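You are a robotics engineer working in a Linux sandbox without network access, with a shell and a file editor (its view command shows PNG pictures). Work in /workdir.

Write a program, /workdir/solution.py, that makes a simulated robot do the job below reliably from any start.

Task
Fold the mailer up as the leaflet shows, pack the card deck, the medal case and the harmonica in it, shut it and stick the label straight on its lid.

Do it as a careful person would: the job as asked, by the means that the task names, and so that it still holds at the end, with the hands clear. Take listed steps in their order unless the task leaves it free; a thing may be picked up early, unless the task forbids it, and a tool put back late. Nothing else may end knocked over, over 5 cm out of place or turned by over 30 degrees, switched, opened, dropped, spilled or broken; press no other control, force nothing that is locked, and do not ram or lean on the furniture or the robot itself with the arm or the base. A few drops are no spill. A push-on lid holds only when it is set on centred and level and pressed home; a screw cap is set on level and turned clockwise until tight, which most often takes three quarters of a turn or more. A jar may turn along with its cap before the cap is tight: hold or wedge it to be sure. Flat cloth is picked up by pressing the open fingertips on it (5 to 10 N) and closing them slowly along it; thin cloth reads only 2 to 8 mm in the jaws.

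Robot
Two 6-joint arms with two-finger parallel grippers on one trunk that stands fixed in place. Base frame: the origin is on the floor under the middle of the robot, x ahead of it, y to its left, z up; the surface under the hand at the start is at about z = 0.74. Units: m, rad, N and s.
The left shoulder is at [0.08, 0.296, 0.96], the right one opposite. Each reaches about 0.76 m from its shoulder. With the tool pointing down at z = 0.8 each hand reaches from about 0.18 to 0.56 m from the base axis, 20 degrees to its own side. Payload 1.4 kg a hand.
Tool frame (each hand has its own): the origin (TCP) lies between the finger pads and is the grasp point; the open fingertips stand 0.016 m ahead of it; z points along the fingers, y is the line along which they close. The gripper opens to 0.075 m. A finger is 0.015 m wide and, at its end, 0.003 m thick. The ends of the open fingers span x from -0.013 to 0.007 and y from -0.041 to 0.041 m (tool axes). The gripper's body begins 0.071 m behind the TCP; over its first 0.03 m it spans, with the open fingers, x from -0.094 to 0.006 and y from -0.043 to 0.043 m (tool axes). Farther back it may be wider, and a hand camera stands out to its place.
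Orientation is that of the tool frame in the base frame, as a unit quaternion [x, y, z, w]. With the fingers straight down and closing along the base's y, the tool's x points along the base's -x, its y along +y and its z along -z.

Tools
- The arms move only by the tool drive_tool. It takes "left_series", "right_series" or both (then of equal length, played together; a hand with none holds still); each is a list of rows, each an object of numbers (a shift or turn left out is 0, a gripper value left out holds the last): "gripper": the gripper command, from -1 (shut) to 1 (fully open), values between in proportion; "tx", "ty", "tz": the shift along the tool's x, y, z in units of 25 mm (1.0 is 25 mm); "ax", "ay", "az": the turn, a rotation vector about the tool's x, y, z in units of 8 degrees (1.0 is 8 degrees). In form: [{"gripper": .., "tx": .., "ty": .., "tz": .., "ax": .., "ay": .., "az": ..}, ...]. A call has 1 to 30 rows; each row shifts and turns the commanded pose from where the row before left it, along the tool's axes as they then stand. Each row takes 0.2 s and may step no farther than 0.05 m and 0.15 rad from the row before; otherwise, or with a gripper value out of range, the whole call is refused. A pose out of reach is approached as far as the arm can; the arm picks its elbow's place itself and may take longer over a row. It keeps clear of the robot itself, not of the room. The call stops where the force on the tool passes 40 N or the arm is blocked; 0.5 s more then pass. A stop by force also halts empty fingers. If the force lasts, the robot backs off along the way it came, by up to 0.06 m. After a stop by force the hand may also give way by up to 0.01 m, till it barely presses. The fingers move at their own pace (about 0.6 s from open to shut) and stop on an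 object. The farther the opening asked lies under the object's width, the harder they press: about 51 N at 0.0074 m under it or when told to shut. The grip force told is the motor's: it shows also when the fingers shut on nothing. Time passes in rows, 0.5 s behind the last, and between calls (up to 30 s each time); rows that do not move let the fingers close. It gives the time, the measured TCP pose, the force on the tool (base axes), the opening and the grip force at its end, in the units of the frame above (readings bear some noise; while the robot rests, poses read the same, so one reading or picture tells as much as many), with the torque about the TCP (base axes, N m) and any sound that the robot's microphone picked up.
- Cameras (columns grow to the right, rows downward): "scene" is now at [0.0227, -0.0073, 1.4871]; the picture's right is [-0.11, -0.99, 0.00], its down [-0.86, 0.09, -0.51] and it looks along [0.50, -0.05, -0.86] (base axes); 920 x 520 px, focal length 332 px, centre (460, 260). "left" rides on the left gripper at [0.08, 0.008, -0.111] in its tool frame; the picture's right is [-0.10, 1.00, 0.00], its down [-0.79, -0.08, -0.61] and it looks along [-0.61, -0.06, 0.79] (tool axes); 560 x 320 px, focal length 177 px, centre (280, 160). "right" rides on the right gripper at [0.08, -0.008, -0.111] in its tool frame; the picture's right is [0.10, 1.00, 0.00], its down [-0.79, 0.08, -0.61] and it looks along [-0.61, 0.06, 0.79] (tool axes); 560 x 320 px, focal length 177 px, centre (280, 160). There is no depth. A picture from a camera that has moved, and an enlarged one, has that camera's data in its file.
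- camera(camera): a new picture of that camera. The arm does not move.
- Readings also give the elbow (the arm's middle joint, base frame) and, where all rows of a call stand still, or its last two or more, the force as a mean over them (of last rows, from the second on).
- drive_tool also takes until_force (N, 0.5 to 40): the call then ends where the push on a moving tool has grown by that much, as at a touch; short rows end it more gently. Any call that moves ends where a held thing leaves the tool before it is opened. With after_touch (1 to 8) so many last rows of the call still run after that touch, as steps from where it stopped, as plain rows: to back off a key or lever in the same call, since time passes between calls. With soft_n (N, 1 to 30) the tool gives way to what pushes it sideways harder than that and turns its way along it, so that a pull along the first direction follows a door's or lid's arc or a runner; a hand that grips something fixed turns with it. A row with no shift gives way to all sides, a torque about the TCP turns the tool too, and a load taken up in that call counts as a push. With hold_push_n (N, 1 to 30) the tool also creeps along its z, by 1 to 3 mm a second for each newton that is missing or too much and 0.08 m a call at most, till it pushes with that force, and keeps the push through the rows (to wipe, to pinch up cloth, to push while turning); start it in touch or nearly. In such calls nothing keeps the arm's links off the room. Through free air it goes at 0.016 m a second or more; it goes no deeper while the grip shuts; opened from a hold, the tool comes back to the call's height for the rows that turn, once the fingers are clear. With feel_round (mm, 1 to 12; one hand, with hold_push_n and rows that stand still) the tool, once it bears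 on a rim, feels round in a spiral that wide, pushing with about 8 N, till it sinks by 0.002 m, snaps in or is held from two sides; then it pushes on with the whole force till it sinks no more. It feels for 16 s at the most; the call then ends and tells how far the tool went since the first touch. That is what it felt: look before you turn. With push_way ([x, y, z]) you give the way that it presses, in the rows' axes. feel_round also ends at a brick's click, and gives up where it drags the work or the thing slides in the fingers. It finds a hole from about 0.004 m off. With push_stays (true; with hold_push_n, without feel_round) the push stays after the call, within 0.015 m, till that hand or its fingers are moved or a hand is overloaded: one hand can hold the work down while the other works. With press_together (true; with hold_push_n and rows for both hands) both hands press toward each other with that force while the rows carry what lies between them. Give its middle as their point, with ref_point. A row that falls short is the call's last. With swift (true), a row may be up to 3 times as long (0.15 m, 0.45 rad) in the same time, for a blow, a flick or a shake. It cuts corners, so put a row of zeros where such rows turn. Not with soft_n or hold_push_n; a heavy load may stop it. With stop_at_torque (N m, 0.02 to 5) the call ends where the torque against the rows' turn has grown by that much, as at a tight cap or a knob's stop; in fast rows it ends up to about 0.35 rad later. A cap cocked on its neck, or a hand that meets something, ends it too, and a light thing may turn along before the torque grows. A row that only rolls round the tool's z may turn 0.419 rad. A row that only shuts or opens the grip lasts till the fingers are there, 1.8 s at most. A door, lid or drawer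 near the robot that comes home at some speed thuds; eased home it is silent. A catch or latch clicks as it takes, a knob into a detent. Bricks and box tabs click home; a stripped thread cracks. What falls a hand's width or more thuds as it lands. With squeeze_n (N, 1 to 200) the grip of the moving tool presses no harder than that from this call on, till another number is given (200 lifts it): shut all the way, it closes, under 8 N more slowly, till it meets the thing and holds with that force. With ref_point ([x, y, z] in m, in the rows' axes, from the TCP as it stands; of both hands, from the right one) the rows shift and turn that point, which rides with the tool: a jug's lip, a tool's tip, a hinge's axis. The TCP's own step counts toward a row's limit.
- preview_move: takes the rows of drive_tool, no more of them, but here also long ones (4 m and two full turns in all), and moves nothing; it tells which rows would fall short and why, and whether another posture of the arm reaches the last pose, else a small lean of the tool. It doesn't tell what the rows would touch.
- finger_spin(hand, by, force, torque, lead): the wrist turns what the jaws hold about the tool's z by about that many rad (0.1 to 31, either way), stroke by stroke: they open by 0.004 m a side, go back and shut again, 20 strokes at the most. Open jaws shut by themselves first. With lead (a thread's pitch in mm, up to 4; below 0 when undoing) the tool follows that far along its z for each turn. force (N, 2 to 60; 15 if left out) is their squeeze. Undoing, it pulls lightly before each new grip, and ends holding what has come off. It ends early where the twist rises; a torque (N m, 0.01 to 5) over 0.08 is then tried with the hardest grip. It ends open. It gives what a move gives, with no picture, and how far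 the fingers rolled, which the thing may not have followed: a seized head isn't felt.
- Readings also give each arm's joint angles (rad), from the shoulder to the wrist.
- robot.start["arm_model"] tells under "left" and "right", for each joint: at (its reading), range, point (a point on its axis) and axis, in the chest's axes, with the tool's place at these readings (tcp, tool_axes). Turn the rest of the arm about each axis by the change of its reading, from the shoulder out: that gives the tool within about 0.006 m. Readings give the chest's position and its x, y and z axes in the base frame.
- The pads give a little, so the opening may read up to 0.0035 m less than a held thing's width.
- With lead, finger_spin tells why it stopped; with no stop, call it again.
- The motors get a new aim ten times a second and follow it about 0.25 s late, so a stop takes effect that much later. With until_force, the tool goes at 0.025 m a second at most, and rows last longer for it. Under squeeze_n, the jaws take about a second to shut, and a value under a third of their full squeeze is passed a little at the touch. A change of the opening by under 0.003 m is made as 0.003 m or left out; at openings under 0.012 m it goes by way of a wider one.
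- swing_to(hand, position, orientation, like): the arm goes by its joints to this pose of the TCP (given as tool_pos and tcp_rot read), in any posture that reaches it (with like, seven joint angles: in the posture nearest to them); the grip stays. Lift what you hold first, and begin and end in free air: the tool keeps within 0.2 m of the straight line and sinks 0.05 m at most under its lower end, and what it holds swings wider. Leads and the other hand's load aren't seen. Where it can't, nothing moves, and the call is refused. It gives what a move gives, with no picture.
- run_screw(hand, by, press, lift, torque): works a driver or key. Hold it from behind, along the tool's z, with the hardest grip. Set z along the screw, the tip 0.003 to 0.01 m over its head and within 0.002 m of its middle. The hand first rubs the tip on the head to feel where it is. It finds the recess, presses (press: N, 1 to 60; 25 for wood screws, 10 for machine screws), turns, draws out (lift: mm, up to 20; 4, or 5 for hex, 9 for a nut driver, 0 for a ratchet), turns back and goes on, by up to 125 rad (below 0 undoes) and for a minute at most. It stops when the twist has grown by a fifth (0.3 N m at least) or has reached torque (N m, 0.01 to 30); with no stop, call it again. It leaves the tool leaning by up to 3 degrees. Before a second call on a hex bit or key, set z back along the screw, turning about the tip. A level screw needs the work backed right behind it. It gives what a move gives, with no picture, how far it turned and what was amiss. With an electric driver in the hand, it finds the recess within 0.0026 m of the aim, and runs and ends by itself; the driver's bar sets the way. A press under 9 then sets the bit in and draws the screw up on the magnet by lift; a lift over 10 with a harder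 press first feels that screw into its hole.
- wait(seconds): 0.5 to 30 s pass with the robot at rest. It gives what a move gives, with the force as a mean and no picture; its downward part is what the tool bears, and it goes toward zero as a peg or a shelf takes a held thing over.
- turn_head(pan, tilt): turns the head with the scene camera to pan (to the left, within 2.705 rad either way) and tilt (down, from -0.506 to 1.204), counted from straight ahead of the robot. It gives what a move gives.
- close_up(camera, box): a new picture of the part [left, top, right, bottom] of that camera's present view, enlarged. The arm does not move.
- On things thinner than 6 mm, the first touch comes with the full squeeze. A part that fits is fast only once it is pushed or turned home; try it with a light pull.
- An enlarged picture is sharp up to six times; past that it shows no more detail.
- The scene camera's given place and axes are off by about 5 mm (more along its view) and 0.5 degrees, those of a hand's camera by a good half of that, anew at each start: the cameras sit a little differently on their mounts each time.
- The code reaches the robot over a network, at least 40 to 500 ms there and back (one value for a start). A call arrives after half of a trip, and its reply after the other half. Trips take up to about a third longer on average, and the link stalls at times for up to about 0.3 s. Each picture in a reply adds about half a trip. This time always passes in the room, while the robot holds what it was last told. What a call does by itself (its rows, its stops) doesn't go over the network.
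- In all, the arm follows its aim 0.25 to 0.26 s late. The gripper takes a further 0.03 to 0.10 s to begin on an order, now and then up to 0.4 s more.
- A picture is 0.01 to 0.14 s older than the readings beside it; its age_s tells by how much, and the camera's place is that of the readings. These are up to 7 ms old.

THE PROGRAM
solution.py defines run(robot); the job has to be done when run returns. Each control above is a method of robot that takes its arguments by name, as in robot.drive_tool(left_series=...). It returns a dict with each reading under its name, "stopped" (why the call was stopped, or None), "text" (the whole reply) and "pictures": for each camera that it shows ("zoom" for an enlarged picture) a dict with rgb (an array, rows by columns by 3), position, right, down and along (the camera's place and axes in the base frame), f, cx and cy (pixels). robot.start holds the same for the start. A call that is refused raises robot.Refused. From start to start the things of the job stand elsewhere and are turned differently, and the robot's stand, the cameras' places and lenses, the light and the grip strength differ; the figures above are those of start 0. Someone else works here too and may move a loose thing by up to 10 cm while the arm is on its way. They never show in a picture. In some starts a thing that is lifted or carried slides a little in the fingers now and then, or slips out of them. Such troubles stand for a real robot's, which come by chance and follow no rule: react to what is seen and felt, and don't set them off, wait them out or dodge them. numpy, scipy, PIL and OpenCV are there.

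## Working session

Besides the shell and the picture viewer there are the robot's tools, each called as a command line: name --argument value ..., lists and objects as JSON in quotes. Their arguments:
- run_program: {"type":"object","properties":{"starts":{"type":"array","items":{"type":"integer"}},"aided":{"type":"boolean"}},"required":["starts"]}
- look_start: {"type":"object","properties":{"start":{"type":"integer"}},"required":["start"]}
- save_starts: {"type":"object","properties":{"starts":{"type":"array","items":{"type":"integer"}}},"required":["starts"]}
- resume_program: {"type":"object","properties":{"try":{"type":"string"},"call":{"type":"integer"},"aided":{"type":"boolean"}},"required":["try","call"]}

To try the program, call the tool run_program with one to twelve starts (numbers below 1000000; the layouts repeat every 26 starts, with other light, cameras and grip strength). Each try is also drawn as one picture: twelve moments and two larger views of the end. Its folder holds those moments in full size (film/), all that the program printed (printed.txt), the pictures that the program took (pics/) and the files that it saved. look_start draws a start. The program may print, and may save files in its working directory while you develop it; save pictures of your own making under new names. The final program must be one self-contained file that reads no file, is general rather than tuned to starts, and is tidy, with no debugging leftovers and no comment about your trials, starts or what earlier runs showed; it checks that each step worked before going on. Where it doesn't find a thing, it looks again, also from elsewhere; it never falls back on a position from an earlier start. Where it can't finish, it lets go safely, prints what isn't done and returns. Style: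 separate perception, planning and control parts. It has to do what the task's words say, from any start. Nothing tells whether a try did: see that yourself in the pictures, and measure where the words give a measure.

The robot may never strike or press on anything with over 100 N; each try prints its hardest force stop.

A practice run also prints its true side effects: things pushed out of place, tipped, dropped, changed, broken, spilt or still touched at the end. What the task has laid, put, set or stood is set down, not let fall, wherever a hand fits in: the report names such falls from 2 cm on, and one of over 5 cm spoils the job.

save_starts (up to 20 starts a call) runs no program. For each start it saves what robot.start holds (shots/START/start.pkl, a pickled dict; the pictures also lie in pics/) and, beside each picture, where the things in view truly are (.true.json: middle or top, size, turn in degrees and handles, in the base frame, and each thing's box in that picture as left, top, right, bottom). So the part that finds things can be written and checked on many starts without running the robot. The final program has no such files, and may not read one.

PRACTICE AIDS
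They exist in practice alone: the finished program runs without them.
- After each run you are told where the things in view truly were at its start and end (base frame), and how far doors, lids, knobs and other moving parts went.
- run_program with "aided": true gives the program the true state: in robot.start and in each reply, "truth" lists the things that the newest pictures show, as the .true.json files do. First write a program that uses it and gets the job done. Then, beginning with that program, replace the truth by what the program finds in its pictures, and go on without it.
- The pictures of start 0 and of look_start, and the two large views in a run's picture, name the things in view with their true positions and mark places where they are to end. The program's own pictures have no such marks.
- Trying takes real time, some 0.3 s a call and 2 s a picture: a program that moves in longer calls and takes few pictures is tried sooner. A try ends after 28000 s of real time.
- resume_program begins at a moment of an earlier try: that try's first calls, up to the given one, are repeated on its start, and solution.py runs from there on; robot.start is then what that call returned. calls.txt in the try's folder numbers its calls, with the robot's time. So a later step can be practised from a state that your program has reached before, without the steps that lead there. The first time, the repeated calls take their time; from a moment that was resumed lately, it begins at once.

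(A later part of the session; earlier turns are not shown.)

```bash
cd /workdir; cat src/e2_strokes.py src/e5_layout.py
```

```text
# ======================================================================
# Planning: strokes that fold the walls
# ======================================================================
# Card keeps a fold only after it has been bent far past it, so each crease is first lifted, then folded over.
# A stroke is a list of waypoints; its tables of rows begin with the angle of the fold.

YIELD_MOMENT = 0.22
WALL_EDGES = {"back wall": ("left lid wing", (-0.104, 0.234)), "front wall": ("front wall", (0.04, -0.1315))}
SIDE_EDGES = {side: (side + " inner wall", (sign * 0.2487, 0)) for side, sign in SIGN.items()}
WALL_HANDS = {"back wall": "left", "front wall": "right"}
ROLL = (" outer wall", " wall top", " inner wall")
PALM = np.array([0.006, 0.0, -0.071])
CORNER = 0.005 * EX


def hand_axes(inward, lean, camera, tilt):
    """The jaws close along `inward` and the fingers lean that way; the hand tilts toward the side `camera`."""
    return aimed(leaning(inward, lean), camera) @ turned(EY, -tilt)


def past_edge(T, edge, outward, slope, depth):
    """The place on a panel's outer side that a fingertip reaches when it goes `depth` past the edge."""
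    return place(T, [*edge, -CARD / 2]) + depth * (slope if slope @ T[:3, 2] < 0 else -T[:3, :3] @ outward)


def room_under(mailer, panel, edge):
    """How far a fingertip can go in under a panel's edge: 0 if it lies too flat for that."""
    height = place(mailer.frames()[panel], [*edge, -CARD / 2])[2] - TABLE_Z
    return 0 if height < 0.0085 else min(0.016, height - 0.003)


def onward(first, rows):
    """A table of rows that starts from the present fold."""
    return [first] + [row for row in rows if row[0] > first[0] + 5]


def wall_lift(mailer, wall):
    """One finger catches the edge, by friction if it still lies flat, and lifts the wall upright."""
    (panel, edge), crease, angle = WALL_EDGES[wall], PANELS[wall], max(mailer.angles[wall], 0)
    push, tilt, skew, top, sideways = {"back wall": (5, 33, 24, 90, 0.36), "front wall": (6.5, 0, 0, 85, 0)}[wall]
    inward, camera = mailer.way(*-crease.outward), mailer.way(SIGN[WALL_HANDS[wall]], 0, 0)
    depth = room_under(mailer, panel, edge)
    lean = 24 if depth else 10
    rows = onward((angle, lean, depth, push, skew), [
        (20, lean, depth, push, skew), (35, 24, depth, 0.8 * push, skew), (45, 28, depth, 0.5 * push, skew),
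        (62, 28, 0.018, 0, 0.8 * skew), (top, 28, 0.018, 0, 0.3 * skew)])
    path = []
    for angle, lean, depth, push, skew in ramp(rows, 4):
        frames = mailer.folded({wall: angle}).frames()
        along, normal = frames[wall][:3, :3] @ crease.outward, frames[wall][:3, 2]
        axes = turned(normal, skew) @ hand_axes(inward, lean, camera, tilt)
        lever = (np.array([*edge, 0]) - crease.hinge) @ crease.outward
        force = normal * YIELD_MOMENT * min(1, angle / 14) / lever + push * (sideways * mailer.way(1, 0, 0) - along)
        tip = past_edge(frames[panel], edge, crease.outward, leaning(inward, lean), depth)
        path.append(Waypoint(axes, tip, fingertip(axes, -inward, 0.04) + CORNER * (tilt > 0), 0.04, force))
    return path


def wall_overfold(mailer, wall):
    """The shut fingers shove a raised wall far over; rows: angle, lean, tilt, x, depth, share of the moment."""
    (panel, (x, y)), crease = WALL_EDGES[wall], PANELS[wall]
    inward, camera = mailer.way(*-crease.outward), mailer.way(SIGN[WALL_HANDS[wall]], 0, 0)
    if wall == "back wall":
        rows = onward((mailer.angles[wall], 32, 30, x, 0.018, 0), [
            (80, 32, 30, x, 0.018, 0.8), (98, 32, 25, -0.1, 0.022, 1), (122, 30, 15, -0.06, 0.116, 1.1),
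            (140, 22, 5, -0.05, 0.116, 1.4), (142, 22, 5, -0.05, 0.116, 2.3)])
    else:
        rows = onward((mailer.angles[wall], 35, 0, x, 0.018, 0), [
            (80, 32, 0, x, 0.016, 0.8), (140, 30, 0, x, 0.014, 1.4), (142, 30, 0, x, 0.014, 2.5)])
    path = []
    for angle, lean, tilt, x, depth, share in ramp(rows, 5):
        frames = mailer.folded({wall: angle}).frames()
        axes = hand_axes(inward, lean, camera, tilt)
        tip = past_edge(frames[panel], (x, y), crease.outward, leaning(inward, lean - 17), depth)
        lever = (place(inverse(frames[wall]), tip) - crease.hinge) @ crease.outward
        path.append(Waypoint(axes, tip, fingertip(axes, inward, 0.006) + CORNER * min(tilt / 10, 1), 0,
                             frames[wall][:3, 2] * YIELD_MOMENT * share / lever))
    return path


def wall_pinch(mailer, side, force=0):
    """A hand's hold on the top of the front wall, by which it moves the box or holds it down."""
    x, tilt, camera = {"left": (-0.055, 42, -1), "right": (0.05, 15, 1)}[side]
    T = mailer.frames()["front wall"]
    axes = aimed(T[:3, 1], mailer.way(camera, 0, 0)) @ turned(EY, -tilt)
    return Waypoint(axes, place(T, [x, -0.1195, 0]), (0, 0, 0), 0, -force * EZ)


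def ear_touches(mailer, ear, top):
    """Touches that swing an ear round; they are low, so that the wall gives way little."""
    crease, start = PANELS[ear], mailer.angles[ear]
    spot = np.array([0.139 * crease.outward[0], 0.074 if crease.parent == "back wall" else -0.074, -CARD / 2])
    touches = []
    for angle in np.r_[start - 18, np.linspace(start, top, 19)]:
        giving = np.interp(angle, [0, 90, 140], [0, 3, 4]) * (crease.parent == "back wall")
        shape = mailer.folded({ear: angle, "back wall": mailer.angles["back wall"] + giving})
        T = shape.frames()[ear]
        force = 1.7 * np.clip((angle - start + 5) / 25, 0, 1) * (T[:3, 2] + EZ * np.interp(angle, [50, 90, 130], [0.3, 0, -0.2]))
        touches.append(Touch(place(T, spot), T[:3, 2], force, shape if touches else mailer))
    return touches


def ear_pinch(mailer, side, wall, angle, opening):
    """A hold on the top of a back ear, by which the back wall is drawn upright."""
    ear = side + " back ear"
    T = mailer.folded({"back wall": wall, ear: angle}).frames()[ear]
    axes = aimed(-T[:3, 1], T[:3, 0] * SIGN[side]) @ turned(EY, -36)
    return Waypoint(axes, place(T, [SIGN[side] * 0.132, 0.113, 0]), (0, 0, 0), opening)


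def rolled(mailer, side, outer, top, total):
    return mailer.folded(dict(zip((side + part for part in ROLL), (outer, top, total - outer - top))))


def roll_angle(mailer, side):
    """How far the side's three creases are folded in all."""
    return sum(mailer.angles[side + part] for part in ROLL)


def side_roll(mailer, side):
    """One finger lifts the side by its edge and leads it over the ears.

    Rows: angles in all, of the outer wall and of its top; lean, depth, push along and across the card, opening."""
    inward, camera, (panel, edge) = mailer.way(-SIGN[side], 0, 0), mailer.way(0, -1, 0), SIDE_EDGES[side]
    depth = room_under(mailer, panel, edge)
    lean = 24 if depth else 10
    now = (roll_angle(mailer, side), mailer.angles[side + " outer wall"], mailer.angles[side + " wall top"])
    rows = onward((*now, lean, depth, 5, 0, 0.048), [
        (25, 13, 6, lean, depth, 5, 1, 0.048), (45, 30, 8, 24, depth + 0.005, 2.5, 1, 0.048),
        (62, 48, 8, 28, 0.042, 0, 1.3, 0.048), (104, 90, 8, 28, 0.042, 0, 1.5, 0.048),
        (120, 90, 20, 28, 0.042, 0, 4, 0.048), (188, 90, 86, 20, 0.042, 0, 5, 0.048), (205, 90, 88, 10, 0.042, -1, 5, 0.04)])
    path, totals = [], []
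    for total, outer, top, lean, depth, push, lift, opening in ramp(rows, 4):
        T = rolled(mailer, side, outer, top, total).frames()[panel]
        axes, opening = hand_axes(inward, lean, camera, 26), round(opening / 0.004) * 0.004
        point = fingertip(axes, -inward, opening + 0.006 * np.clip((total + lean - 150) / 60, 0, 1)) + CORNER
        tip = past_edge(T, edge, EX * SIGN[side], leaning(inward, lean), depth)
        path.append(Waypoint(axes, tip, point, opening, T[:3, 2] * lift - T[:3, 0] * SIGN[side] * push))
        totals.append(total)
    return path, np.array(totals)


def side_clasp(mailer, side):
    """The jaws straddle the rolled side, set its outer wall upright and close its inner wall down on the ears."""
    sign, inward, camera = SIGN[side], mailer.way(-SIGN[side], 0, 0), mailer.way(0, -1, 0)
    outer = mailer.angles[side + " outer wall"]
    bend = roll_angle(mailer, side) - outer
    most_lean = np.interp(bend, [70, 100], [42, 62])
    rows = [(outer + bend, outer, 0.005, 0.007), (outer + bend + 8, min(outer + 8, 90), 0, 0.007),
            (max(90, outer + 9) + bend, 90, -0.002, 0.006), (max(210, 104 + bend), 90, -0.002, 0)]
    path = []
    for total, outer, gap, lift in ramp(rows, 8):
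        frames = rolled(mailer, side, outer, min(0.8 * (total - outer), 50 + (total - outer) / 4), total).frames()
        outside = place(frames[side + " outer wall"], [sign * 0.148, 0.008, -CARD / 2 - gap])
        inside, up = place(frames[side + " inner wall"], [sign * 0.212, 0.008, -CARD / 2]), -frames[side + " inner wall"][:3, 2]
        span = inside + up * lift - outside
        lean, opening = np.degrees(np.arctan2(span[2], span @ inward)), min(np.linalg.norm(span), WIDE_OPEN)
        axes = hand_axes(inward, min(lean, most_lean), camera, 26)
        tip = inside + up * (lift * np.clip((most_lean - lean) / 8 + 1, 0, 1) + max(gap, 0))
        path.append(Waypoint(axes, tip, fingertip(axes, inward, opening), opening))
    for bend, z, tilt in ((130, 0.046, 28), (140, 0.038, 32), (150, 0.03, 36), (158, 0.024, 40)):
        axes, slant = hand_axes(inward, 0, camera, tilt), np.radians(180 - bend)
        opening = 0.0084 + (0.074 - z) * np.tan(slant) + 0.0015 / np.cos(slant)
        path.append(Waypoint(axes, mailer.point(sign * 0.098, 0.008, z), fingertip(axes, -inward, opening), opening))
    return path


def side_closing(mailer, side):
    """Round the foot of the clasped side with open jaws; shut there; the palm on the wall's top."""
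    sign, inward, camera = SIGN[side], mailer.way(-SIGN[side], 0, 0), mailer.way(0, -1, 0)
    low = hand_axes(inward, 0, camera, 38)
    return (Waypoint(low, mailer.point(sign * 0.084, 0.024, 0.016), opening=0.036),
            Waypoint(low, mailer.point(sign * 0.095, 0.024, 0.016), opening=0),
            Waypoint(hand_axes(inward, 0, camera, 40), mailer.point(sign * 0.095, -0.034, 0.076), PALM, 0))


def top_press(mailer, side):
    """The slanted edge of the shut fingers on the top of a side wall."""
    inward = mailer.way(-SIGN[side], 0, 0)
    return Waypoint(aimed(leaning(inward, 38), inward), mailer.point(SIGN[side] * 0.091, 0, 0.078), (-0.016, 0, 0.004), 0)


# ======================================================================
# Planning: where things go
# ======================================================================

def outward(arm, points):
    return unit((points - arm.base) * [1, 1, 0])


def poking(arm, points, lean=20):
    """Tool axes in the arm's own plane, leant away from the shoulder."""
    return aimed(leaning(outward(arm, points), lean), -outward(arm, points))


def plan_sightings(room, side, mount, count):
    """Joint angles from which pictures of the flat blank tell most about the arm's errors."""
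    arm, random, tries = room.hands[side].arm, np.random.default_rng(0), 2500
    tips = random.uniform([0.24, -0.3, TABLE_Z + 0.14], [0.58, 0.3, TABLE_Z + 0.22], (tries, 3)) + 0.3 * arm.base * EY
    ways = turned(EZ, random.uniform(0, 360, (2, tries))) @ EX
    poses = frame(aimed(leaning(ways[0], random.uniform(0, 60, tries)), ways[1]), tips)
    q, slack = arm.reach(poses)
    low_q, low_slack = arm.reach(frame(poses[:, :3, :3], tips - 0.13 * EZ))
    q, low_q = q[slack > 0.2], low_q[low_slack > 0.1][:200]
    gaps = room.gaps(side, q, WIDE_OPEN)
    q = q[(np.minimum(*gaps["table"]) > 0.115) & (np.min([np.minimum(*pair) for pair in gaps.values()], 0) > 0.04)]
    cameras, information = arm.true_tool(q) @ mount, []
    for camera in cameras:
        points, _, rates = outline_from(camera[:3, 3], room.mailer)
        x, y, z = place(inverse(camera), points).T
        seen = rates[(np.abs(x) < 1.4 * z) & (y > -0.8 * z) & (y < 0.3 * z) & (points[:, 0] > 0.2)]
        information.append(seen.T @ seen / 0.006 ** 2 * (len(seen) > 60) + np.eye(6))
    white, nudges = whitening(arm, q, mount, np.array(information)), 1e-3 * np.diag(ERROR_SPREAD)
    rates = white @ np.stack([camera_nudges(arm, q, mount, arm.errors + d, cameras) for d in nudges], -1) / 1e-3
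    gains = np.swapaxes(rates, 1, 2) @ rates
    tip_rates = np.stack([place(arm.true_tool(low_q, arm.errors + d) - arm.true_tool(low_q), TIP) for d in nudges], -1)
    tip_rates = tip_rates.reshape(-1, len(nudges))
    known, chosen = np.eye(len(nudges)), []
    for _ in range(count):
        best = np.argmin(np.sum(np.linalg.inv(known + gains) * (tip_rates.T @ tip_rates), axis=(1, 2)))
        known = known + gains[best]
        chosen.append(q[best])
        q, gains = np.delete(q, best, 0), np.delete(gains, best, 0)
    tour = [room.hands[side].aim]
    while chosen:
        tour.append(chosen.pop(np.argmin([np.abs(angles - tour[-1]).max() for angles in chosen])))
    return tour[1:]


def tool_margin(room, side, poses, opening, skip=()):
    """How freely the arm takes these tool poses (m): its reach, and its gaps to all but the table and the other arm."""
    q, slack = room.hands[side].arm.reach(poses.reshape(-1, 4, 4))
    margin = np.minimum(slack * 0.08, 0.02)
    live = margin > -0.005
    if live.any():
        gaps = room.gaps(side, q[live], opening, skip=[*skip, "arm"])
        del gaps["table"]
        margin[live] = np.minimum(margin[live], np.min([np.minimum(*pair) for pair in gaps.values()], axis=0))
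    return margin.reshape(poses.shape[:-2])


def fixed_gap(room, points):
    return np.min([block.distance(points) for name, block in room.blocks.items() if name not in ITEMS], axis=0)


def choose_station(room, wanted, footprint, work):
    """The pose nearest to a wanted one where the mailer's footprint and the hands' paths for some work find room."""
    shifts = np.stack(np.meshgrid(np.arange(-0.06, 0.04, 0.015), np.arange(-0.03, 0.2, 0.015), np.arange(-20, 21, 10)), -1)
    shifts = shifts.reshape(-1, 3)
    numbers = wanted.numbers()[:3] + shifts
    poses = level(*numbers.T, wanted.pose[2, 3])
    tips = place(inverse(wanted.pose), [w.target for _, path in work for w in path])
    support = place(poses, np.r_[tips[tips[:, 2] < 0.005], PANELS["base"].corners])
    lack = np.maximum(0.02 - fixed_gap(room, place(poses, footprint)).min(1), 0)
    lack += np.maximum(room.table.outside(support).max(1) + 0.015, 0)
    for side, path in work:
        tools = poses[:, None] @ inverse(wanted.pose) @ np.array([w.pose for w in some(path, min(len(path), 5))])
        margin = tool_margin(room, side, tools, path[0].opening, ["mailer", *ITEMS])
        lack += np.maximum(0.012 - margin.min(1), 0)
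    cost = 20 * lack + np.linalg.norm(shifts * [1.5, 1, 0.003], axis=1)
    return wanted.moved(*numbers[np.argmin(cost)])


def walls_work(mailer):
    lifted = mailer.folded({"back wall": 35, "front wall": 35})
    return [(WALL_HANDS[wall], path) for wall in WALL_HANDS for path in (wall_lift(mailer, wall), wall_overfold(lifted, wall))]


def side_work(mailer, side):
    return [(side, side_roll(mailer, side)[0]), (side, side_clasp(rolled(mailer, side, 50, 48, 110), side)),
            (side, side_closing(mailer, side)), (OTHER[side], [wall_pinch(mailer, OTHER[side])])]


def plan_stations(room):
    """Where the mailer is to lie for its long walls and for each side; and the ground that this work covers."""
    upright = {"back wall": 88, "front wall": 88}
    sides = spots_on([side + part for side in SIDES for part in ROLL] + ["base"], 0.01)
    swept = np.concatenate([spots_on(PANELS, 0.01)] + [sides @ turned(EZ, turn).T for turn in (-13, -26, -39)])
    stations, covered = {}, []
    for name, wanted, footprint, work in (
            ("walls", Mailer(0.413, 0.002, -51), swept, walls_work),
            ("left", Mailer(0.4, 0.036, -90).folded(upright), sides, lambda mailer: side_work(mailer, "left")),
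            ("right", Mailer(0.39, 0, -90).folded(upright), sides[sides[:, 0] > -0.1], lambda mailer: side_work(mailer, "right"))):
        stations[name] = station = choose_station(room, wanted, footprint, work(wanted))
        tips = np.array([place(w.pose, TIP) for _, path in work(station) for w in path])
        covered += [place(station.pose, footprint), *(tips[tips[:, 2] < TABLE_Z + 0.03] + 0.03 * way for way in (EX, -EX, EY, -EY))]
    return stations, np.concatenate(covered)


def plan_slide(room, mailer, goal):
    """Poses, close together, by way of which the flat blank slides to a goal clear of things."""
    random, tries, middle = np.random.default_rng(0), 400, np.array([0, 0.052, 0])
    turn = wrap(goal.yaw - mailer.yaw)
    begin, end = (np.tile(np.r_[m.point(*middle)[:2], mailer.yaw], (tries, 1)) for m in (mailer, goal))
    end[:, 2] += turn - 360 * np.sign(turn) * (np.arange(tries) % 4 == 3)
    via = begin + (end - begin) * random.random((tries, 1))
    via[1:, :2] += random.normal(0, 0.07, (tries - 1, 2))
    scale = np.array([1, 1, 0.004])
    legs = [np.linalg.norm((b - a) * scale, axis=1) for a, b in ((begin, via), (via, end))]

    def poses_along(k, counts):
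        rows = np.concatenate([np.linspace(begin[k], via[k], counts[0], endpoint=False), np.linspace(via[k], end[k], counts[1])])
        return level(*np.moveaxis(rows, -1, 0), mailer.pose[2, 3]) @ frame(origin=-middle)

    outlines = place(poses_along(slice(None), (10, 11)), OUTLINE[::3])
    cost = legs[0] + legs[1] + 5 * np.maximum(0.36 - via[:, 0], 0)
    for name, block in room.blocks.items():
        lack = np.maximum(0.03 - block.distance(outlines).min(-1), 0).mean(0)
        cost += lack * (15 if name in ITEMS else 300)
    best = np.argmin(cost)
    poses = poses_along(best, (int(legs[0][best] / 0.02) + 1, int(legs[1][best] / 0.02) + 2))
    return [mailer.moved(*T[:2, 3], yaw_of(T)) for T in poses]


def plan_drag(room, stages):
    """Tracks for two fingertips, far apart on the flat card, that drag it through as many stages as they can."""
    lying = stages[0].lying()
    spots = spots_on(lying, 0.045, 0.014)
    tracks = place(np.array([stage.pose for stage in stages]), spots).swapaxes(0, 1)
    lasts, postures = {}, {}
    for side, hand in room.hands.items():
        axes = poking(hand.arm, tracks)
        poses = frame(axes, tracks - axes @ TIP)
        postures[side] = hand.arm.reach(poses.reshape(-1, 4, 4))[0].reshape(len(spots), -1, 6)
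        free = (tool_margin(room, side, poses, 0, ["mailer"]) > 0.015) & (room.table.outside(tracks) < -0.015)
        lasts[side] = np.cumprod(free, axis=1).sum(1) - 1
    last = np.minimum(lasts["left"][:, None], lasts["right"])
    span = np.linalg.norm(spots[:, None] - spots, axis=-1)
    merit = np.where(last > 0, last / (len(stages) - 1) * np.clip((span - 0.1) / 0.2, 0, 1) ** 2 + 0.1 * span, 0)
    for i, j in zip(*np.unravel_index(np.argsort(-merit, axis=None)[:np.sum(merit > 0)], merit.shape)):
        if all(room.robot_margin("left", postures["left"][i, k], [(postures["right"][j, k], 0)]) > 0.035
               for k in some(range(last[i, j] + 1), 4)):
            return {"left": tracks[i, :last[i, j] + 1], "right": tracks[j, :last[i, j] + 1]}
    return None


class Ground:
    """A map of how far each spot of the table is from some points."""

    STEP, CORNER = 0.005, np.array([-0.2, -1.0])

    def __init__(self, points):
        free = np.ones((300, 400), np.uint8)
        free[self.cells(points)] = 0
        self.map = cv2.distanceTransform(free, cv2.DIST_L2, 5) * self.STEP

    def cells(self, points):
        return tuple(np.moveaxis(np.clip((points[..., :2] - self.CORNER) / self.STEP, 0, [299, 399]).astype(int), -1, 0))

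    def gap(self, poses, size):
        """How far an item of this size at these poses is from the points."""
        body = np.array([(x, y, 0) for x in np.linspace(-0.5, 0.5, 5) for y in (-0.5, 0, 0.5)]) * size
        return self.map[self.cells(place(poses, body))].min(-1)


PAD = np.array([-0.002, 0.0, 0.009])


def grasps_of(item):
    """Tool poses, in an item's frame, that take it across its width."""
    poses = []
    for flip in (0, 180):
        for tilt in (-30, -15, 0, 12, 24, 36, 48):
            axes = aimed(-EZ, turned(EZ, flip) @ EX) @ turned(EY, -tilt)
            lowest = (axes @ (TIP_CORNERS - PAD).T)[2].min()
            poses.append(frame(axes, EZ * (0.003 - item.size[2] / 2 - lowest) - axes @ PAD))
    return np.array(poses)


def plan_transfer(room, name, places, costs, lift, skip=()):
    """The hand, grasp and place that suit best for moving an item to one of some places; and the margin (m)."""
    item, skip, plans = room.blocks[name], [name, *skip], []
    grasps = grasps_of(item)

    def margins(side, poses, opening, rise):
        return np.min([tool_margin(room, side, frame(origin=up * EZ) @ poses, opening, skip) for up in (0, rise / 2, rise)], 0)

    for side in SIDES:
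        pick = margins(side, item.pose @ grasps, WIDE_OPEN, 0.035)
        usable = np.argsort(-pick)[:max(np.sum(pick > 0), 1)]
        put = margins(side, places[:, None] @ grasps[usable], item.size[1] + 0.012, lift)
        margin = np.minimum(pick[usable], put)
        merit = margin + 0.1 * (pick[usable] + put) - costs[:, None] + 0.005 * -SIGN[side] * item.centre[1]
        k, g = np.unravel_index(np.argmax(merit), merit.shape)
        plans.append((merit[k, g], side, grasps[usable[g]], places[k], margin[k, g]))
    return max(plans, key=lambda plan: plan[0])[1:]


def parking_places(room, name, ground):
    """Poses on free ground for an item, lengthwise to an arm, and what speaks against each."""
    item = room.blocks[name]
    x, y, turn = (v.ravel() for v in np.meshgrid(np.arange(0.24, 0.67, 0.02), np.arange(-0.62, 0.63, 0.02), (-40, 0, 40, 180)))
    poses = level(x, y, np.degrees(np.arctan2(y - 0.3 * np.sign(y), x - 0.08)) + turn, item.centre[2])
    jaws = place(poses, np.array([(u, v, 0) for u in (-0.05, 0, 0.05) for v in (-0.045, 0.045)]))
    others = np.min([block.distance(jaws).min(1) for other, block in room.blocks.items() if other != name], axis=0)
    lack = np.maximum(0.035 - ground.gap(poses, item.size), 0) + np.maximum(0.025 - others, 0)
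    lack += np.maximum(room.table.outside(jaws).max(1) + 0.025, 0)
    costs = lack + 0.02 * np.linalg.norm(poses[:, :2, 3] - item.centre[:2], axis=1) + 0.05 * np.maximum(x - 0.55, 0)
    best = np.argsort(costs)[:120]
    return poses[best], costs[best]
```

```bash
cd /workdir; cat src/g1_bench.py src/g2_survey.py src/g3_items.py src/h_run.py
```

```text
# ======================================================================
# The job: moves and looks that all steps share
# ======================================================================

class Bench:
    """The robot at its table: control, cameras and the picture of the room that they share."""

    def __init__(self, robot):
        self.robot = robot
        self.control = Controller(robot)
        self.hands = self.control.hands
        self.eyes = Eyes(robot, self.hands)
        self.room = Room(self.hands)
        self.label = None
        self.stations = None
        self.packed = []

    @property
    def mailer(self):
        return self.room.mailer

    def travel(self, side, waypoint, margin=0.02, skip=(), exact=True):
        """Take a hand through free air to a waypoint."""
        hand = self.hands[side]
        q, slack = hand.arm.reach(waypoint.pose)
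        opening = max(hand.opening, waypoint.opening or 0)
        route = self.room.route(side, hand.aim, q, opening, margin, skip) if slack > -0.02 else None
        if route is None:
            raise Setback(f"the {side} hand has no clear way")
        self.control.glide(side, route, waypoint)
        if exact:
            self.control.confirm(side)

    def park(self, side, spot=(0.25, 0.33, 0.92)):
        spot = np.array(spot) * [1, -SIGN[side], 1]
        self.travel(side, Waypoint(poking(self.hands[side].arm, spot, 10), spot), exact=False)

    def look(self, expected=None, hands=(), slid=0.004):
        """Measure the mailer anew; `expected` gives an angle and its spread for creases that may have changed."""
        expected = expected or {}
        guess = self.mailer.folded({name: angle for name, (angle, _) in expected.items()})
        spread = np.r_[slid, slid, 500 * slid, [expected.get(name, (0, 3))[1] for name in CREASES]]
        corners = np.concatenate([place(T, PANELS[name].corners) for name, T in guess.frames().items()])
        views = [self.eyes.close_up(corners, 0.02 + 2 * slid)] + [self.eyes.from_hand(side) for side in hands]
        self.room.mailer, doubt, wrong = fit_mailer(views, guess, spread)
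        return dict(zip(CREASES, doubt[3:])), wrong

    def press(self, side, waypoint):
        self.travel(side, waypoint.drawn_back(0.025))
        self.control.move(side, waypoint.slack(), waypoint, pace=0.012)

    def release(self, side):
        """Take a pressing hand off."""
        hand = self.hands[side]
        here = hand.goal.slack(target=place(hand.pose, hand.goal.point))
        self.control.move(side, here.but(0.003 * EZ), here.drawn_back(0.04), pace=0.012)

    def pinch(self, side, waypoint, opening=0.03):
        self.travel(side, waypoint.drawn_back(0.045, opening=opening))
        self.control.move(side, waypoint.slack(opening=opening), *[waypoint.slack(opening=0)] * 4, pace=0.012)

    def let_go(self, side, opening=0.03, distance=0.05):
        here = self.hands[side].goal.slack()
        self.control.settings = {"squeeze_n": 200}
        self.control.move(side, here, *[here.but(opening=opening)] * 3, here.drawn_back(distance, opening=opening), pace=0.012)

    def stand_back(self):
        """Let go of whatever the hands hold or press on, and park them."""
        for side, hand in self.hands.items():
            hand.arm.load = NO_LOAD
            if place(hand.pose, TIP)[2] < TABLE_Z + 0.15:
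                self.let_go(side, min(hand.opening + 0.015, WIDE_OPEN))
        for side in SIDES:
            self.park(side)


# ======================================================================
# The job: finding things and calibrating
# ======================================================================

LOOKOUTS = ((0.22, 0.41, 1.01), (0.33, 0.17, 1.0), (0.4, 0.42, 0.96), (0.23, 0.24, 1.0))
FLAT = [0.3] * len(CREASES)


def look_out(bench, lookout):
    for side in SIDES:
        bench.park(side, lookout)
    return bench.eyes.overview()


def measure_blank(bench, rough):
    view = bench.eyes.close_up(place(rough.pose, OUTLINE), 0.03)
    bench.room.mailer, _, wrong = fit_mailer([view], rough, np.r_[0.01, 0.01, 2.4, FLAT])
    return view, wrong


def find_mailer(bench):
    """Find the table and the flat blank on it, and set the head's camera right by the blank."""
    bench.control.take(bench.robot.turn_head(pan=0, tilt=1.05))
    for lookout in LOOKOUTS:
        view = look_out(bench, lookout)
        bench.room.table, depth = find_table(view)
        rough, score = find_blank(view)
        depth = max(depth, place(rough.pose, OUTLINE)[:, 0].max() + 0.02)
        right, left = np.percentile(bench.room.table.corners[:, 1], [0, 100])
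        bench.room.blocks.update({"leaflet": Block((depth + 0.1, 0, TABLE_Z), 0, (0.2, 2, 0.5)),
                                  "left end": Block((0.5, max(left, 0.5) + 0.12, TABLE_Z), 0, (2, 0.2, 2)),
                                  "right end": Block((0.5, min(right, -0.5) - 0.15, TABLE_Z), 0, (2, 0.2, 0.2))})
        if score > 0.45:
            view, wrong = measure_blank(bench, rough)
            if locate_camera(view, bench.mailer, np.repeat([0.006, 0.009], 3)) is not None:
                bench.eyes.scene_correction = view.pose @ inverse(view.stated)
                return
    raise Setback("the mailer is not to be seen")


def calibrate(bench, side):
    """Learn an arm's errors from what its camera sees of the flat blank."""
    hand, eyes, blank = bench.hands[side], bench.eyes, bench.mailer
    sightings = []
    for q in plan_sightings(bench.room, side, eyes.mounts[side], 9):
        pose = hand.arm.true_tool(q)
        bench.travel(side, Waypoint(pose[:3, :3], place(pose, TIP), opening=WIDE_OPEN), 0.05, exact=False)
        view = eyes.from_hand(side)
        information = locate_camera(view, blank, np.repeat([0.015, 0.05] if len(sightings) < 3 else [0.01, 0.025], 3))
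        if information is not None:
            sightings.append((hand.q, view.pose, information))
            hand.arm.errors, misfits = fit_arm(hand.arm, eyes.mounts[side], sightings)
    bench.park(side, LOOKOUTS[0])
    measure_blank(bench, find_blank(eyes.overview())[0])
    moved = np.abs(bench.mailer.pose - blank.pose)
    if moved[:2, 3].max() > 0.002 or moved[0, :2].max() > 0.01:
        raise Setback("the mailer has moved")
    if len(sightings) < 6 or np.median(misfits) > 2.5:
        raise Setback(f"the {side} hand's camera does not agree with its arm")


def sight_thing(bench, name, view, middle, half):
    """Note where an item or the label lies, if the view shows it well enough."""
    room = bench.room
    if name == "label":
        label, score = find_feeder(view, middle, half)
        if score > 0.5:
            bench.label, room.blocks["feeder"] = label, feeder_under(label)
        return score > 0.5
    others = [block for other, block in room.blocks.items() if other != name and other in (*ITEMS, "feeder")]
    item, score = find_item(view, name, middle, half, hidden_by(view, room.mailer, others))
    if score > 0.55:
        known = room.blocks.get(name, item)
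        room.blocks[name] = Block(item.centre, known.yaw + wrap(item.yaw - known.yaw, 180), item.size)
    return score > 0.55


def find_things(bench, names):
    """Look for things all over the table, with the arms here and there, till each one has been seen."""
    missing = list(names)
    for lookout in LOOKOUTS:
        view = look_out(bench, lookout)
        for name in list(missing):
            if sight_thing(bench, name, view, (0.47, 0), (0.33, 0.68)):
                middle = bench.label[:3, 3] if name == "label" else bench.room.blocks[name].centre
                if sight_thing(bench, name, bench.eyes.close_up(middle, 0.11), middle, (0.03, 0.03)):
                    missing.remove(name)
        if not missing:
            return
    raise Setback("not to be seen: " + ", ".join(missing))


# ======================================================================
# The job: moving the items and laying the blank ready
# ======================================================================

def holding(pose, opening):
    return Waypoint(pose[:3, :3], place(pose, PAD), PAD, opening)


def draw_item(bench, name):
    """Drag an item that cannot be grasped to where it can, with a fingertip on its top."""
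    item = bench.room.blocks[name]
    side = "left" if item.centre[1] > 0 else "right"
    places, costs = parking_places(bench.room, name, Ground(place(bench.mailer.pose, spots_on(bench.mailer.lying(), 0.01))))
    radii = np.linalg.norm(places[:, :2, 3] - bench.hands[side].arm.base[:2], axis=1)
    shifts = places[:, :3, 3] - item.centre
    shift = shifts[np.argmin(costs + 0.2 * np.abs(radii - 0.36) + 0.5 * np.abs(np.linalg.norm(shifts, axis=1) - 0.1))]
    spot = place(item.pose, [0.015 * np.sign(shift @ item.pose[:3, 0]), 0, item.size[2] / 2])
    touches = [Touch(spot + shift * share, -EZ, -4 * EZ + 2 * unit(shift) * (share > 0), bench.mailer) for share in np.linspace(0, 1, 6)]
    del bench.room.blocks[name]
    path, _ = plan_pokes(bench.room, side, touches, 3)
    bench.room.blocks[name] = item
    if path is None:
        raise Setback(f"the {name} is out of reach")
    bench.press(side, path[0])
    bench.control.move(side, *path, pace=0.01)
    bench.release(side)
    find_things(bench, [name])


def pick_up(bench, name, places, costs, lift, skip):
    """Take an item, in a way that suits one of some places for it; gives the hand, the grasp and the place."""
    room, control = bench.room, bench.control
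    for _ in range(6):
        side, grasp, goal, margin = plan_transfer(room, name, places, costs, lift, skip)
        if margin < 0.001:
            draw_item(bench, name)
            continue
        item, hand = room.blocks[name], bench.hands[side]
        bench.park(OTHER[side])
        bench.travel(side, holding(item.pose @ grasp, WIDE_OPEN).but(0.04 * EZ))
        if not sight_thing(bench, name, bench.eyes.from_hand(side), item.centre, (0.11, 0.11)):
            find_things(bench, [name])
            continue
        seen = room.blocks[name]
        if np.linalg.norm(seen.centre - item.centre) > 0.015 or abs(seen.yaw - item.yaw) > 12:
            continue
        down = holding(seen.pose @ grasp, WIDE_OPEN)
        control.move(side, down.but(0.025 * EZ), down)
        control.grip(side, 12)
        if abs(hand.opening - item.size[1]) < 0.007:
            return side, grasp, goal
        bench.let_go(side, WIDE_OPEN)
    raise Setback(f"the {name} cannot be picked up")


def move_item(bench, name, places, costs, lift=0.035, skip=()):
    """Carry an item to the best of some places and set it down there."""
    side, grasp, goal = pick_up(bench, name, places, costs, lift, skip)
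    hand, control, item = bench.hands[side], bench.control, bench.room.blocks.pop(name)
    x, y = item.size[:2] / 2 - 0.01
    hand.arm.load = capsule_spheres([(5, *place(inverse(grasp), [[-x, v, 0], [x, v, 0]]), 0.012) for v in (-y, y)])
    down = holding(goal @ grasp, 0)
    control.move(side, hand.goal.but(0.03 * EZ))
    bench.travel(side, down.but(lift * EZ), 0.012)
    control.move(side, down.but(0.01 * EZ), pace=0.012)
    control.move(side, down, down.but(force=-2 * EZ), pace=0.005)
    if abs(hand.opening - item.size[1]) > 0.007:
        raise Setback(f"the {name} has slipped")
    hand.arm.load, control.settings, loose = NO_LOAD, {"squeeze_n": 200}, down.but(opening=item.size[1] + 0.012)
    control.move(side, *[loose.but(force=-EZ)] * 3, loose.but(lift * EZ), pace=0.012)
    bench.room.blocks[name] = Block(goal[:3, 3], yaw_of(goal), item.size)
    return side


def clear_ground(bench):
    """Choose where the mailer is to be folded, and move the items that lie in its way."""
    room = bench.room
    find_things(bench, ["label", *ITEMS])
    bench.stations, covered = plan_stations(room)
    swept = [place(stage.pose, spots_on(PANELS, 0.01)) for stage in plan_slide(room, bench.mailer, bench.stations["walls"])]
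    ground = Ground(np.concatenate([covered, *swept]))
    for name in ITEMS:
        if ground.gap(room.blocks[name].pose, room.blocks[name].size) < 0.02:
            move_item(bench, name, *parking_places(room, name, ground), skip=bench.mailer.lying())


def drag_along(bench, tracks, force=8):
    """Press two fingertips on the card and lead them along their tracks."""
    paths = {}
    for side, track in tracks.items():
        pulls = 0.55 * force * unit(np.diff(track, axis=0, prepend=track[:1]))
        paths[side] = [Waypoint(poking(bench.hands[side].arm, spot), spot, TIP, 0, pull - force * EZ)
                       for spot, pull in zip(track, pulls)]
    for side in SIDES:
        bench.park(side)
    for side, path in paths.items():
        bench.travel(side, path[0].slack(0.025 * EZ))
    bench.control.follow(**{side: [path[0].slack(), path[0]] for side, path in paths.items()})
    bench.control.follow(0.012, **paths)
    bench.control.follow(**{side: [path[-1].but(force=-force * EZ), path[-1].slack(), path[-1].slack(0.04 * EZ)]
                            for side, path in paths.items()})


def lay_blank(bench):
    """Drag the flat blank to where its long walls are folded."""
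    goal = bench.stations["walls"]
    for _ in range(9):
        measure_blank(bench, find_blank(look_out(bench, LOOKOUTS[0]))[0])
        if np.linalg.norm(bench.mailer.pose[:2, 3] - goal.pose[:2, 3]) < 0.015 and abs(wrap(bench.mailer.yaw - goal.yaw)) < 5:
            return
        tracks = plan_drag(bench.room, plan_slide(bench.room, bench.mailer, goal))
        if tracks is None:
            break
        drag_along(bench, tracks)
    raise Setback("the blank cannot be dragged into place")


# ======================================================================
# The job: its steps
# ======================================================================

STEPS = (("find the mailer", find_mailer),
         ("calibrate the left arm", lambda bench: calibrate(bench, "left")),
         ("calibrate the right arm", lambda bench: calibrate(bench, "right")),
         ("make room for the mailer", clear_ground),
         ("lay the blank ready", lay_blank),
         ("fold the long walls", fold_long_walls),
         ("fold the left side", lambda bench: fold_side(bench, "left")),
         ("fold the right side", lambda bench: fold_side(bench, "right")))
```

```bash
cd /workdir; cat src/g4_walls.py dev/h2.py exp/all.py src/d5_eyes.py
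```

```text
# ======================================================================
# The job: folding the walls
# ======================================================================

def catch_edge(bench, side, path, out, lies_flat):
    """Bring a finger to the edge that a stroke begins at, and go along the stroke."""
    control, hand, first = bench.control, bench.hands[side], path[0].slack()
    if not lies_flat:
        bench.travel(side, first.but(0.025 * out + 0.004 * EZ))
        control.move(side, first.but(0.01 * out), first)
        control.move(side, *path, pace=0.012)
        return
    bench.travel(side, first.but(0.008 * out + 0.012 * EZ))
    control.move(side, first.but(0.008 * out), first.but(0.008 * out, force=-3 * EZ), pace=0.006)
    offset = -hand.miss()[2] * EZ
    control.move(side, first.but(offset, force=5.5 * unit(path[0].force) - 3 * EZ),
                 first.but(offset, force=path[0].force - 0.5 * EZ), pace=0.006)
    offset -= out * (hand.miss() @ out)
    control.move(side, *[w.but(offset) for w in path[1:]], pace=0.01)


def back_off(bench, side, path, out):
    """Let a flap spring back slowly, by going back along its stroke."""
    back = [w.slack() for w in path[::-1]][:int(0.7 * len(path)):2]
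    bench.control.move(side, *back, back[-1].but(0.03 * out + 0.03 * EZ), pace=0.02)


def hold_down(bench, side, spots, force, wall, stroke, top):
    """Press the card down at one of some spots, clear of a wall's stroke."""
    mailer = bench.mailer
    shapes = [mailer.folded({wall: angle}) for angle in np.linspace(mailer.angles[wall], top, 4)]
    hold = plan_hold(bench.room, side, place(mailer.pose, [(x, y, CARD / 2) for x, y in spots]), shapes,
                     postures_on(bench.hands[OTHER[side]], stroke), force)
    if hold is None:
        raise Setback("the mailer cannot be held down")
    bench.park(OTHER[side])
    bench.press(side, hold)


def lift_wall(bench, wall):
    side, out = WALL_HANDS[wall], bench.mailer.way(*PANELS[wall].outward)
    for _ in range(5):
        if bench.mailer.angles[wall] > 22:
            return
        path = wall_lift(bench.mailer, wall)
        catch_edge(bench, side, path, out, room_under(bench.mailer, *WALL_EDGES[wall]) == 0)
        back_off(bench, side, path, out)
        bench.look({wall: (25, 18)}, [side])
    raise Setback(f"the {wall} does not lift")


def fold_wall_over(bench, wall):
    side, out = WALL_HANDS[wall], bench.mailer.way(*PANELS[wall].outward)
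    for _ in range(3):
        path = wall_overfold(bench.mailer, wall)
        bench.travel(side, path[0].slack(0.025 * out + 0.003 * EZ))
        bench.control.move(side, path[0].slack(), *path, pace=0.015)
        bench.control.wait(20)
        back_off(bench, side, path, out)
        bench.look({wall: (80, 15), **({"lid": (5, 8)} if wall == "back wall" else {})}, [side])
        if bench.mailer.angles[wall] > 75:
            return
    raise Setback(f"the {wall} does not stay up")


def fold_long_walls(bench):
    """The back wall is lifted first, which makes room for holding the base while the front wall is folded."""
    if bench.mailer.angles["back wall"] < 22:
        spots = [(-0.04, -0.02), (-0.02, -0.03), (0, -0.04), (-0.04, -0.045)]
        hold_down(bench, "right", spots, 18, "back wall", wall_lift(bench.mailer, "back wall"), 90)
        lift_wall(bench, "back wall")
        bench.release("right")
    if bench.mailer.angles["front wall"] < 75:
        bench.park("right")
        stroke = wall_overfold(bench.mailer.folded({"front wall": 30}), "front wall")
        hold_down(bench, "left", [(x, y) for x in (-0.02, 0) for y in (0.03, 0.045)], 18, "front wall", stroke, 142)
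        lift_wall(bench, "front wall")
        fold_wall_over(bench, "front wall")
        bench.release("left")
    if bench.mailer.angles["back wall"] < 75:
        bench.park("left")
        stroke = wall_overfold(bench.mailer, "back wall")
        hold_down(bench, "right", [(0.19, 0), (0.21, 0), (0.19, 0.03)], 16, "back wall", stroke, 142)
        fold_wall_over(bench, "back wall")
        bench.release("right")


def hold_box_at(bench, side, goal, force):
    """Take the box by its front wall, slide it to a goal and hold it down there."""
    bench.park(OTHER[side])
    bench.pinch(side, wall_pinch(bench.mailer, side))
    mailer = bench.mailer.folded({"front wall": 88})
    change = np.r_[goal.x - mailer.x, goal.y - mailer.y, wrap(goal.yaw - mailer.yaw)]
    count = int(np.max(np.abs(change) / [0.015, 0.015, 4])) + 2
    stages = [mailer.moved(*(mailer.numbers()[:3] + change * share)) for share in np.linspace(0, 1, count)]
    bench.control.move(side, *[wall_pinch(stage, side) for stage in stages], pace=0.012)
    bench.control.move(side, wall_pinch(stages[-1], side, force), pace=0.012)
    bench.room.mailer = stages[-1]
    bench.look({"front wall": (88, 6)}, slid=0.008)


def fold_ear(bench, side, ear):
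    for _ in range(3):
        if bench.mailer.angles[ear] > 76:
            return
        path, _ = plan_pokes(bench.room, side, ear_touches(bench.mailer, ear, 142))
        if path is None:
            break
        bench.travel(side, path[0])
        bench.control.move(side, *path, pace=0.01)
        bench.control.wait(10)
        back = [w.slack() for w in path[:len(path) // 3 - 1:-2]]
        bench.control.move(side, *back, back[-1].drawn_back(0.03).but(0.02 * EZ), pace=0.015)
        bench.look({ear: (80, 20), "back wall": (bench.mailer.angles["back wall"], 6)}, [side])
    if bench.mailer.angles[ear] <= 76:
        raise Setback(f"the {ear} does not stay in")


def straighten_back_wall(bench, side):
    mailer, ear = bench.mailer, side + " back ear"
    bench.pinch(side, ear_pinch(mailer, side, mailer.angles["back wall"], mailer.angles[ear], 0), 0.026)
    bench.control.move(side, ear_pinch(mailer, side, 93, 92, 0).but(force=1.5 * mailer.way(0, -1, -1)), pace=0.01)
    bench.control.wait(10)
    bench.control.move(side, ear_pinch(mailer, side, 85, 88, 0))
    bench.let_go(side, 0.026)
    bench.look({"back wall": (85, 6), ear: (85, 8)}, [side])


def expect_side(side, angles, spreads):
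    return {side + part: pair for part, pair in zip(ROLL, zip(angles, spreads))}


def roll_side(bench, side):
    """Lift a side and bend its top over the ears, so that it stays well bent when it springs back."""
    out = bench.mailer.way(SIGN[side], 0, 0)
    for _ in range(5):
        if roll_angle(bench.mailer, side) > 90 and bench.mailer.angles[side + " wall top"] > 35:
            return
        path, totals = side_roll(bench.mailer, side)
        lifted = np.argmax(totals > 50) + 1
        catch_edge(bench, side, path[:lifted], out, room_under(bench.mailer, *SIDE_EDGES[side]) == 0)
        if lifted > 1:
            bench.look(expect_side(side, (25, 6, 6), (20, 7, 7)), [side])
            if roll_angle(bench.mailer, side) < 25:
                continue
        bench.control.move(side, *path[lifted:], pace=0.012)
        bench.control.wait(12)
        last = path[-1].slack()
        bench.control.move(side, last, last.but(0.03 * EZ - 0.01 * out), last.but(0.11 * EZ), pace=0.015)
        bench.look(expect_side(side, (50, 48, 15), (12, 15, 12)), [side])
    raise Setback(f"the {side} side does not roll")


def lock_side(bench, side):
    """Close the rolled side round the ears and press its tabs home."""
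    control, path = bench.control, side_clasp(bench.mailer, side)
    around, shut, palm = side_closing(bench.mailer, side)
    bench.travel(side, path[0].drawn_back(0.045))
    control.move(side, *path, around)
    control.move(side, *[shut] * 5, pace=0.004)
    control.grip(side, 4)
    control.move(side, *[palm.but(force=-force * EZ) for force in (8, 16, 24, 24)])
    control.settings, palm = {"squeeze_n": 200}, palm.but(opening=0.036)
    control.move(side, *[palm.but(force=-24 * EZ)] * 3, palm, palm.but(0.01 * EZ), palm.but(0.09 * EZ), pace=0.012)
    bench.look(expect_side(side, (85, 85, 85), (15, 15, 15)), [side])


def side_locked(mailer, side):
    return mailer.angles[side + " outer wall"] > 84 and roll_angle(mailer, side) > 255


def fold_side(bench, side):
    """Fold in a side's two ears and roll its double wall over them."""
    if side_locked(bench.mailer, side):
        return
    hold_box_at(bench, OTHER[side], bench.stations[side], 15)
    for ear in (" back ear", " front ear"):
        fold_ear(bench, side, side + ear)
    if bench.mailer.angles["back wall"] < 81:
        straighten_back_wall(bench, side)
    for _ in range(3):
        roll_side(bench, side)
        lock_side(bench, side)
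        if side_locked(bench.mailer, side):
            press = top_press(bench.mailer, side)
            bench.travel(side, press.but(0.02 * EZ))
            bench.control.move(side, press, press.but(force=-24 * EZ), press.but(force=-24 * EZ), press, press.but(0.04 * EZ))
            bench.let_go(OTHER[side])
            return
    raise Setback(f"the {side} side does not lock")


# ---------------------------------------------------------------- dev harness
import pickle, base64, time, traceback
np.set_printoptions(suppress=True, linewidth=200)
LOG = open('log.txt', 'w')
def log(*a): print(*a, file=LOG, flush=True)
def mm(v): return np.round(np.asarray(v) * 1e3, 1) if np.ndim(v) else round(float(v) * 1e3, 1)
def short(n): return ''.join(w[0] for w in n.split()).upper() if n != 'lid' else 'LID'
class Spy:
    def __init__(s, robot, n0=0):
        s._r = robot; s.start = robot.start; s.Refused = robot.Refused; s.n = n0; s.T = {}; s.fresh = {}; s.last = robot.start; s.seen = set(); s.pics = 0
        s.note(robot.start)
    def note(s, r):
        t = r.get('truth') or []
        if isinstance(t, dict): t = t.get('things', [])
        if t: s.fresh = {x['name']: x for x in t}; s.T.update(s.fresh)
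        for l in r.get('text', '').split('\n'):
            if l.strip() and not l.startswith(('time', 'left_', 'right_', 'chest', 'head pan', 'left joints allow', 'right joints allow', 'taken')) and 'of its own' not in l and 'pic' not in l:
                log('   TEXT', s.n, l[:200])
        if r.get('stopped'): log('   STOP', s.n, r['stopped'])
    def __getattr__(s, name):
        f = getattr(s._r, name)
        def call(**k):
            try: r = f(**k)
            except s.Refused as e: log('   REFUSED', s.n, name, str(e)[:200]); raise
            s.n += 1; s.note(r); s.pics += name in ('camera', 'close_up')
            if 'left_tool_pos' in r: s.last = r
            return r
        return call
def freeze(o, memo):
    if isinstance(o, Spy): return ('@robot',)
    if isinstance(o, dict): return {k: freeze(v, memo) for k, v in o.items()}
    if isinstance(o, list): return [freeze(v, memo) for v in o]
    if type(o).__name__ in globals() and hasattr(o, '__dict__'):
        if id(o) in memo: return ('@ref', id(o))
        memo[id(o)] = 1
        return ('@obj', id(o), type(o).__name__, {k: freeze(v, memo) for k, v in vars(o).items() if not (isinstance(o, View) and np.size(v) > 999)})
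    return o
def thaw(o, memo):
    if isinstance(o, dict): return {k: thaw(v, memo) for k, v in o.items()}
    if isinstance(o, list): return [thaw(v, memo) for v in o]
    if isinstance(o, tuple) and len(o) and isinstance(o[0], str) and o[0][0] == '@':
        if o[0] == '@robot': return memo['robot']
        if o[0] == '@obj':
            x = memo[o[1]] = object.__new__(globals()[o[2]]); vars(x).update(thaw(o[3], memo))
        return memo[o[1]]
    return o
def checkpoint(b, name):
    pickle.dump({'n': b.robot.n, 'T': b.robot.T, 'name': name, 'bench': freeze(b, {})}, open(f'cp_{name}.pkl', 'wb'))
    log('CHECKPOINT', name, b.robot.n, 'pics', b.robot.pics, 't %.0f' % b.robot.last.get('time', 0), 'cpu %.0f' % time.process_time())
def make_bench(robot):
    if 'STATE' not in globals(): return Bench(Spy(robot))
    st = pickle.loads(base64.b64decode(STATE)); spy = Spy(robot, st['n']); spy.T = st['T']
    return thaw(st['bench'], {'robot': spy})
def log_things(b):
    T = b.robot.T
    for n, P, per in [('mailer', b.mailer.pose, 360), ('label', b.label, 360)] + [(n, b.room.blocks[n].pose, 180) for n in ITEMS if n in b.room.blocks]:
        if n in T and P is not None: log('  THING', n, np.round(P[:2, 3], 3), '%.0f' % yaw_of(P), 'err', mm(P[:2, 3] - T[n]['centre'][:2]), '%.1f' % wrap(yaw_of(P) - T[n]['yaw'], per))
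def angles_text(m, T, doubt=None, fresh=()):
    out = []
    for n in CREASES:
        t = T.get('mailer ' + n, {}).get('now') if 'mailer ' + n in fresh else None; a = m.angles[n]
        if n in (doubt or {}) or (t is not None and abs(t - a) > 3) or (t is None and doubt is None and abs(a) > 3):
            out.append('%s=%.0f' % (short(n), a) + ('' if t is None else '(%.0f)' % t) + ('?%.0f' % doubt[n] if n in (doubt or {}) and doubt[n] > 2 else ''))
    return ' '.join(out)
_look = Bench.look
def look(s, expected=None, hands=(), slid=0.004):
    fresh = set(); note = s.robot.note
    def note2(r): note(r); fresh.update(s.robot.fresh)
    s.robot.note = note2; before = s.mailer; doubt, wrong = _look(s, expected, hands, slid); del s.robot.note; m = s.mailer; t = s.robot.T.get('mailer')
    log('  LOOK', s.robot.n, '%.3f %.3f %.0f' % (m.x, m.y, m.yaw), 'e%+.0f,%+.0f,%+.1f' % (*mm(np.subtract((m.x, m.y), t['centre'][:2])), wrap(m.yaw - t['yaw'])) if t else '', 'w%.2f' % wrong, angles_text(m, s.robot.T, {n: doubt[n] for n in expected or {}}, fresh))
    return doubt, wrong
Bench.look = look
def trace(name, show=lambda r, *a: ''):
    f = globals()[name]
    def g(*a, **k):
        b = next((x for x in a if isinstance(x, Bench)), None); n = b.robot.n if b else ''
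        r = f(*a, **k); log(' ', name, n, *[x for x in a if isinstance(x, str)], show(r, *a)); return r
    globals()[name] = g
def vec(v): return '(' + ' '.join('%.2f' % x for x in v) + ')'
trace('plan_transfer', lambda r, *a: '%s m%.0f to %s' % (r[0], r[3] * 1e3, vec(r[2][:2, 3])))
trace('plan_pokes', lambda r, *a: 'm%.0f' % (r[1] * 1e3))
trace('plan_stations', lambda r, *a: ' '.join(vec(m.numbers()[:3]) for m in r[0].values()))
trace('measure_blank', lambda r, b, m: vec(b.mailer.numbers()[:3]) + ' w%.2f' % r[1])
trace('plan_drag', lambda r, room, st: r and '%d/%d span %.2f to %s' % (len(r['left']), len(st), np.linalg.norm(r['left'][0] - r['right'][0]), vec(st[len(r['left']) - 1].numbers()[:3])))
trace('plan_hold', lambda r, *a: r and 'F%.0f' % -r.force[2])
trace('find_item', lambda r, *a: '%s %.0f s%.2f' % (vec(r[0].centre[:2]), r[0].yaw, r[1]))
for _n in ('draw_item', 'move_item', 'straighten_back_wall'): trace(_n)
def go(robot, last=99, first=None):
    b = make_bench(robot); k0 = int(pickle.loads(base64.b64decode(STATE))['name'].split('_')[0]) if 'STATE' in globals() else 0
    try:
        for k, (name, step) in enumerate(STEPS[:last + 1]):
            if k < k0: continue
            if k > max(2, k0): checkpoint(b, str(k))
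            log('==', k, name); step(b)
        checkpoint(b, str(k + 1))
    except Exception: log('FAILED', b.robot.n, ''.join(l for l in traceback.format_exc().splitlines(True) if not l.startswith('    '))[-700:])
def run(robot): go(robot)


# ======================================================================
# Perception: the cameras
# ======================================================================

class Eyes:
    """Takes pictures, and keeps what is known about the cameras."""

    def __init__(self, robot, hands):
        self.robot, self.hands = robot, hands
        first = {name: View(picture) for name, picture in robot.start["pictures"].items()}
        self.tints = {name: view.tint for name, view in first.items()}
        self.mounts = {side: inverse(hands[side].read_pose) @ first[side].stated for side in SIDES}
        self.scene = first["scene"]
        self.scene_correction = np.eye(4)

    def overview(self):
        picture = self.robot.camera(camera="scene")["pictures"]["scene"]
        self.scene = View(picture, self.scene_correction, self.tints["scene"])
        return self.scene

    def close_up(self, points, border):
        """An enlarged view from the head that holds the points and a border (m) around them."""
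        size, pixels = self.scene.size, self.scene.pixels(np.reshape(points, (-1, 3)))
        extent = np.ptp(pixels, axis=0) + 2 * border * self.scene.scale(np.reshape(points, (-1, 3)).mean(0))
        extent = size * np.clip(np.max(extent / size), 1 / 7, 1)
        corner = np.clip((pixels.min(0) + pixels.max(0) - extent) / 2, 0, size - extent)
        reply = self.robot.close_up(camera="scene", box=np.r_[corner, corner + extent].astype(int).tolist())
        return View(reply["pictures"]["zoom"], self.scene_correction, self.tints["scene"])

    def from_hand(self, side):
        hand = self.hands[side]
        correction = camera_correction(hand.arm, hand.q, self.mounts[side], hand.arm.errors)
        picture = self.robot.camera(camera=side)["pictures"][side]
        return View(picture, correction, self.tints[side])
```

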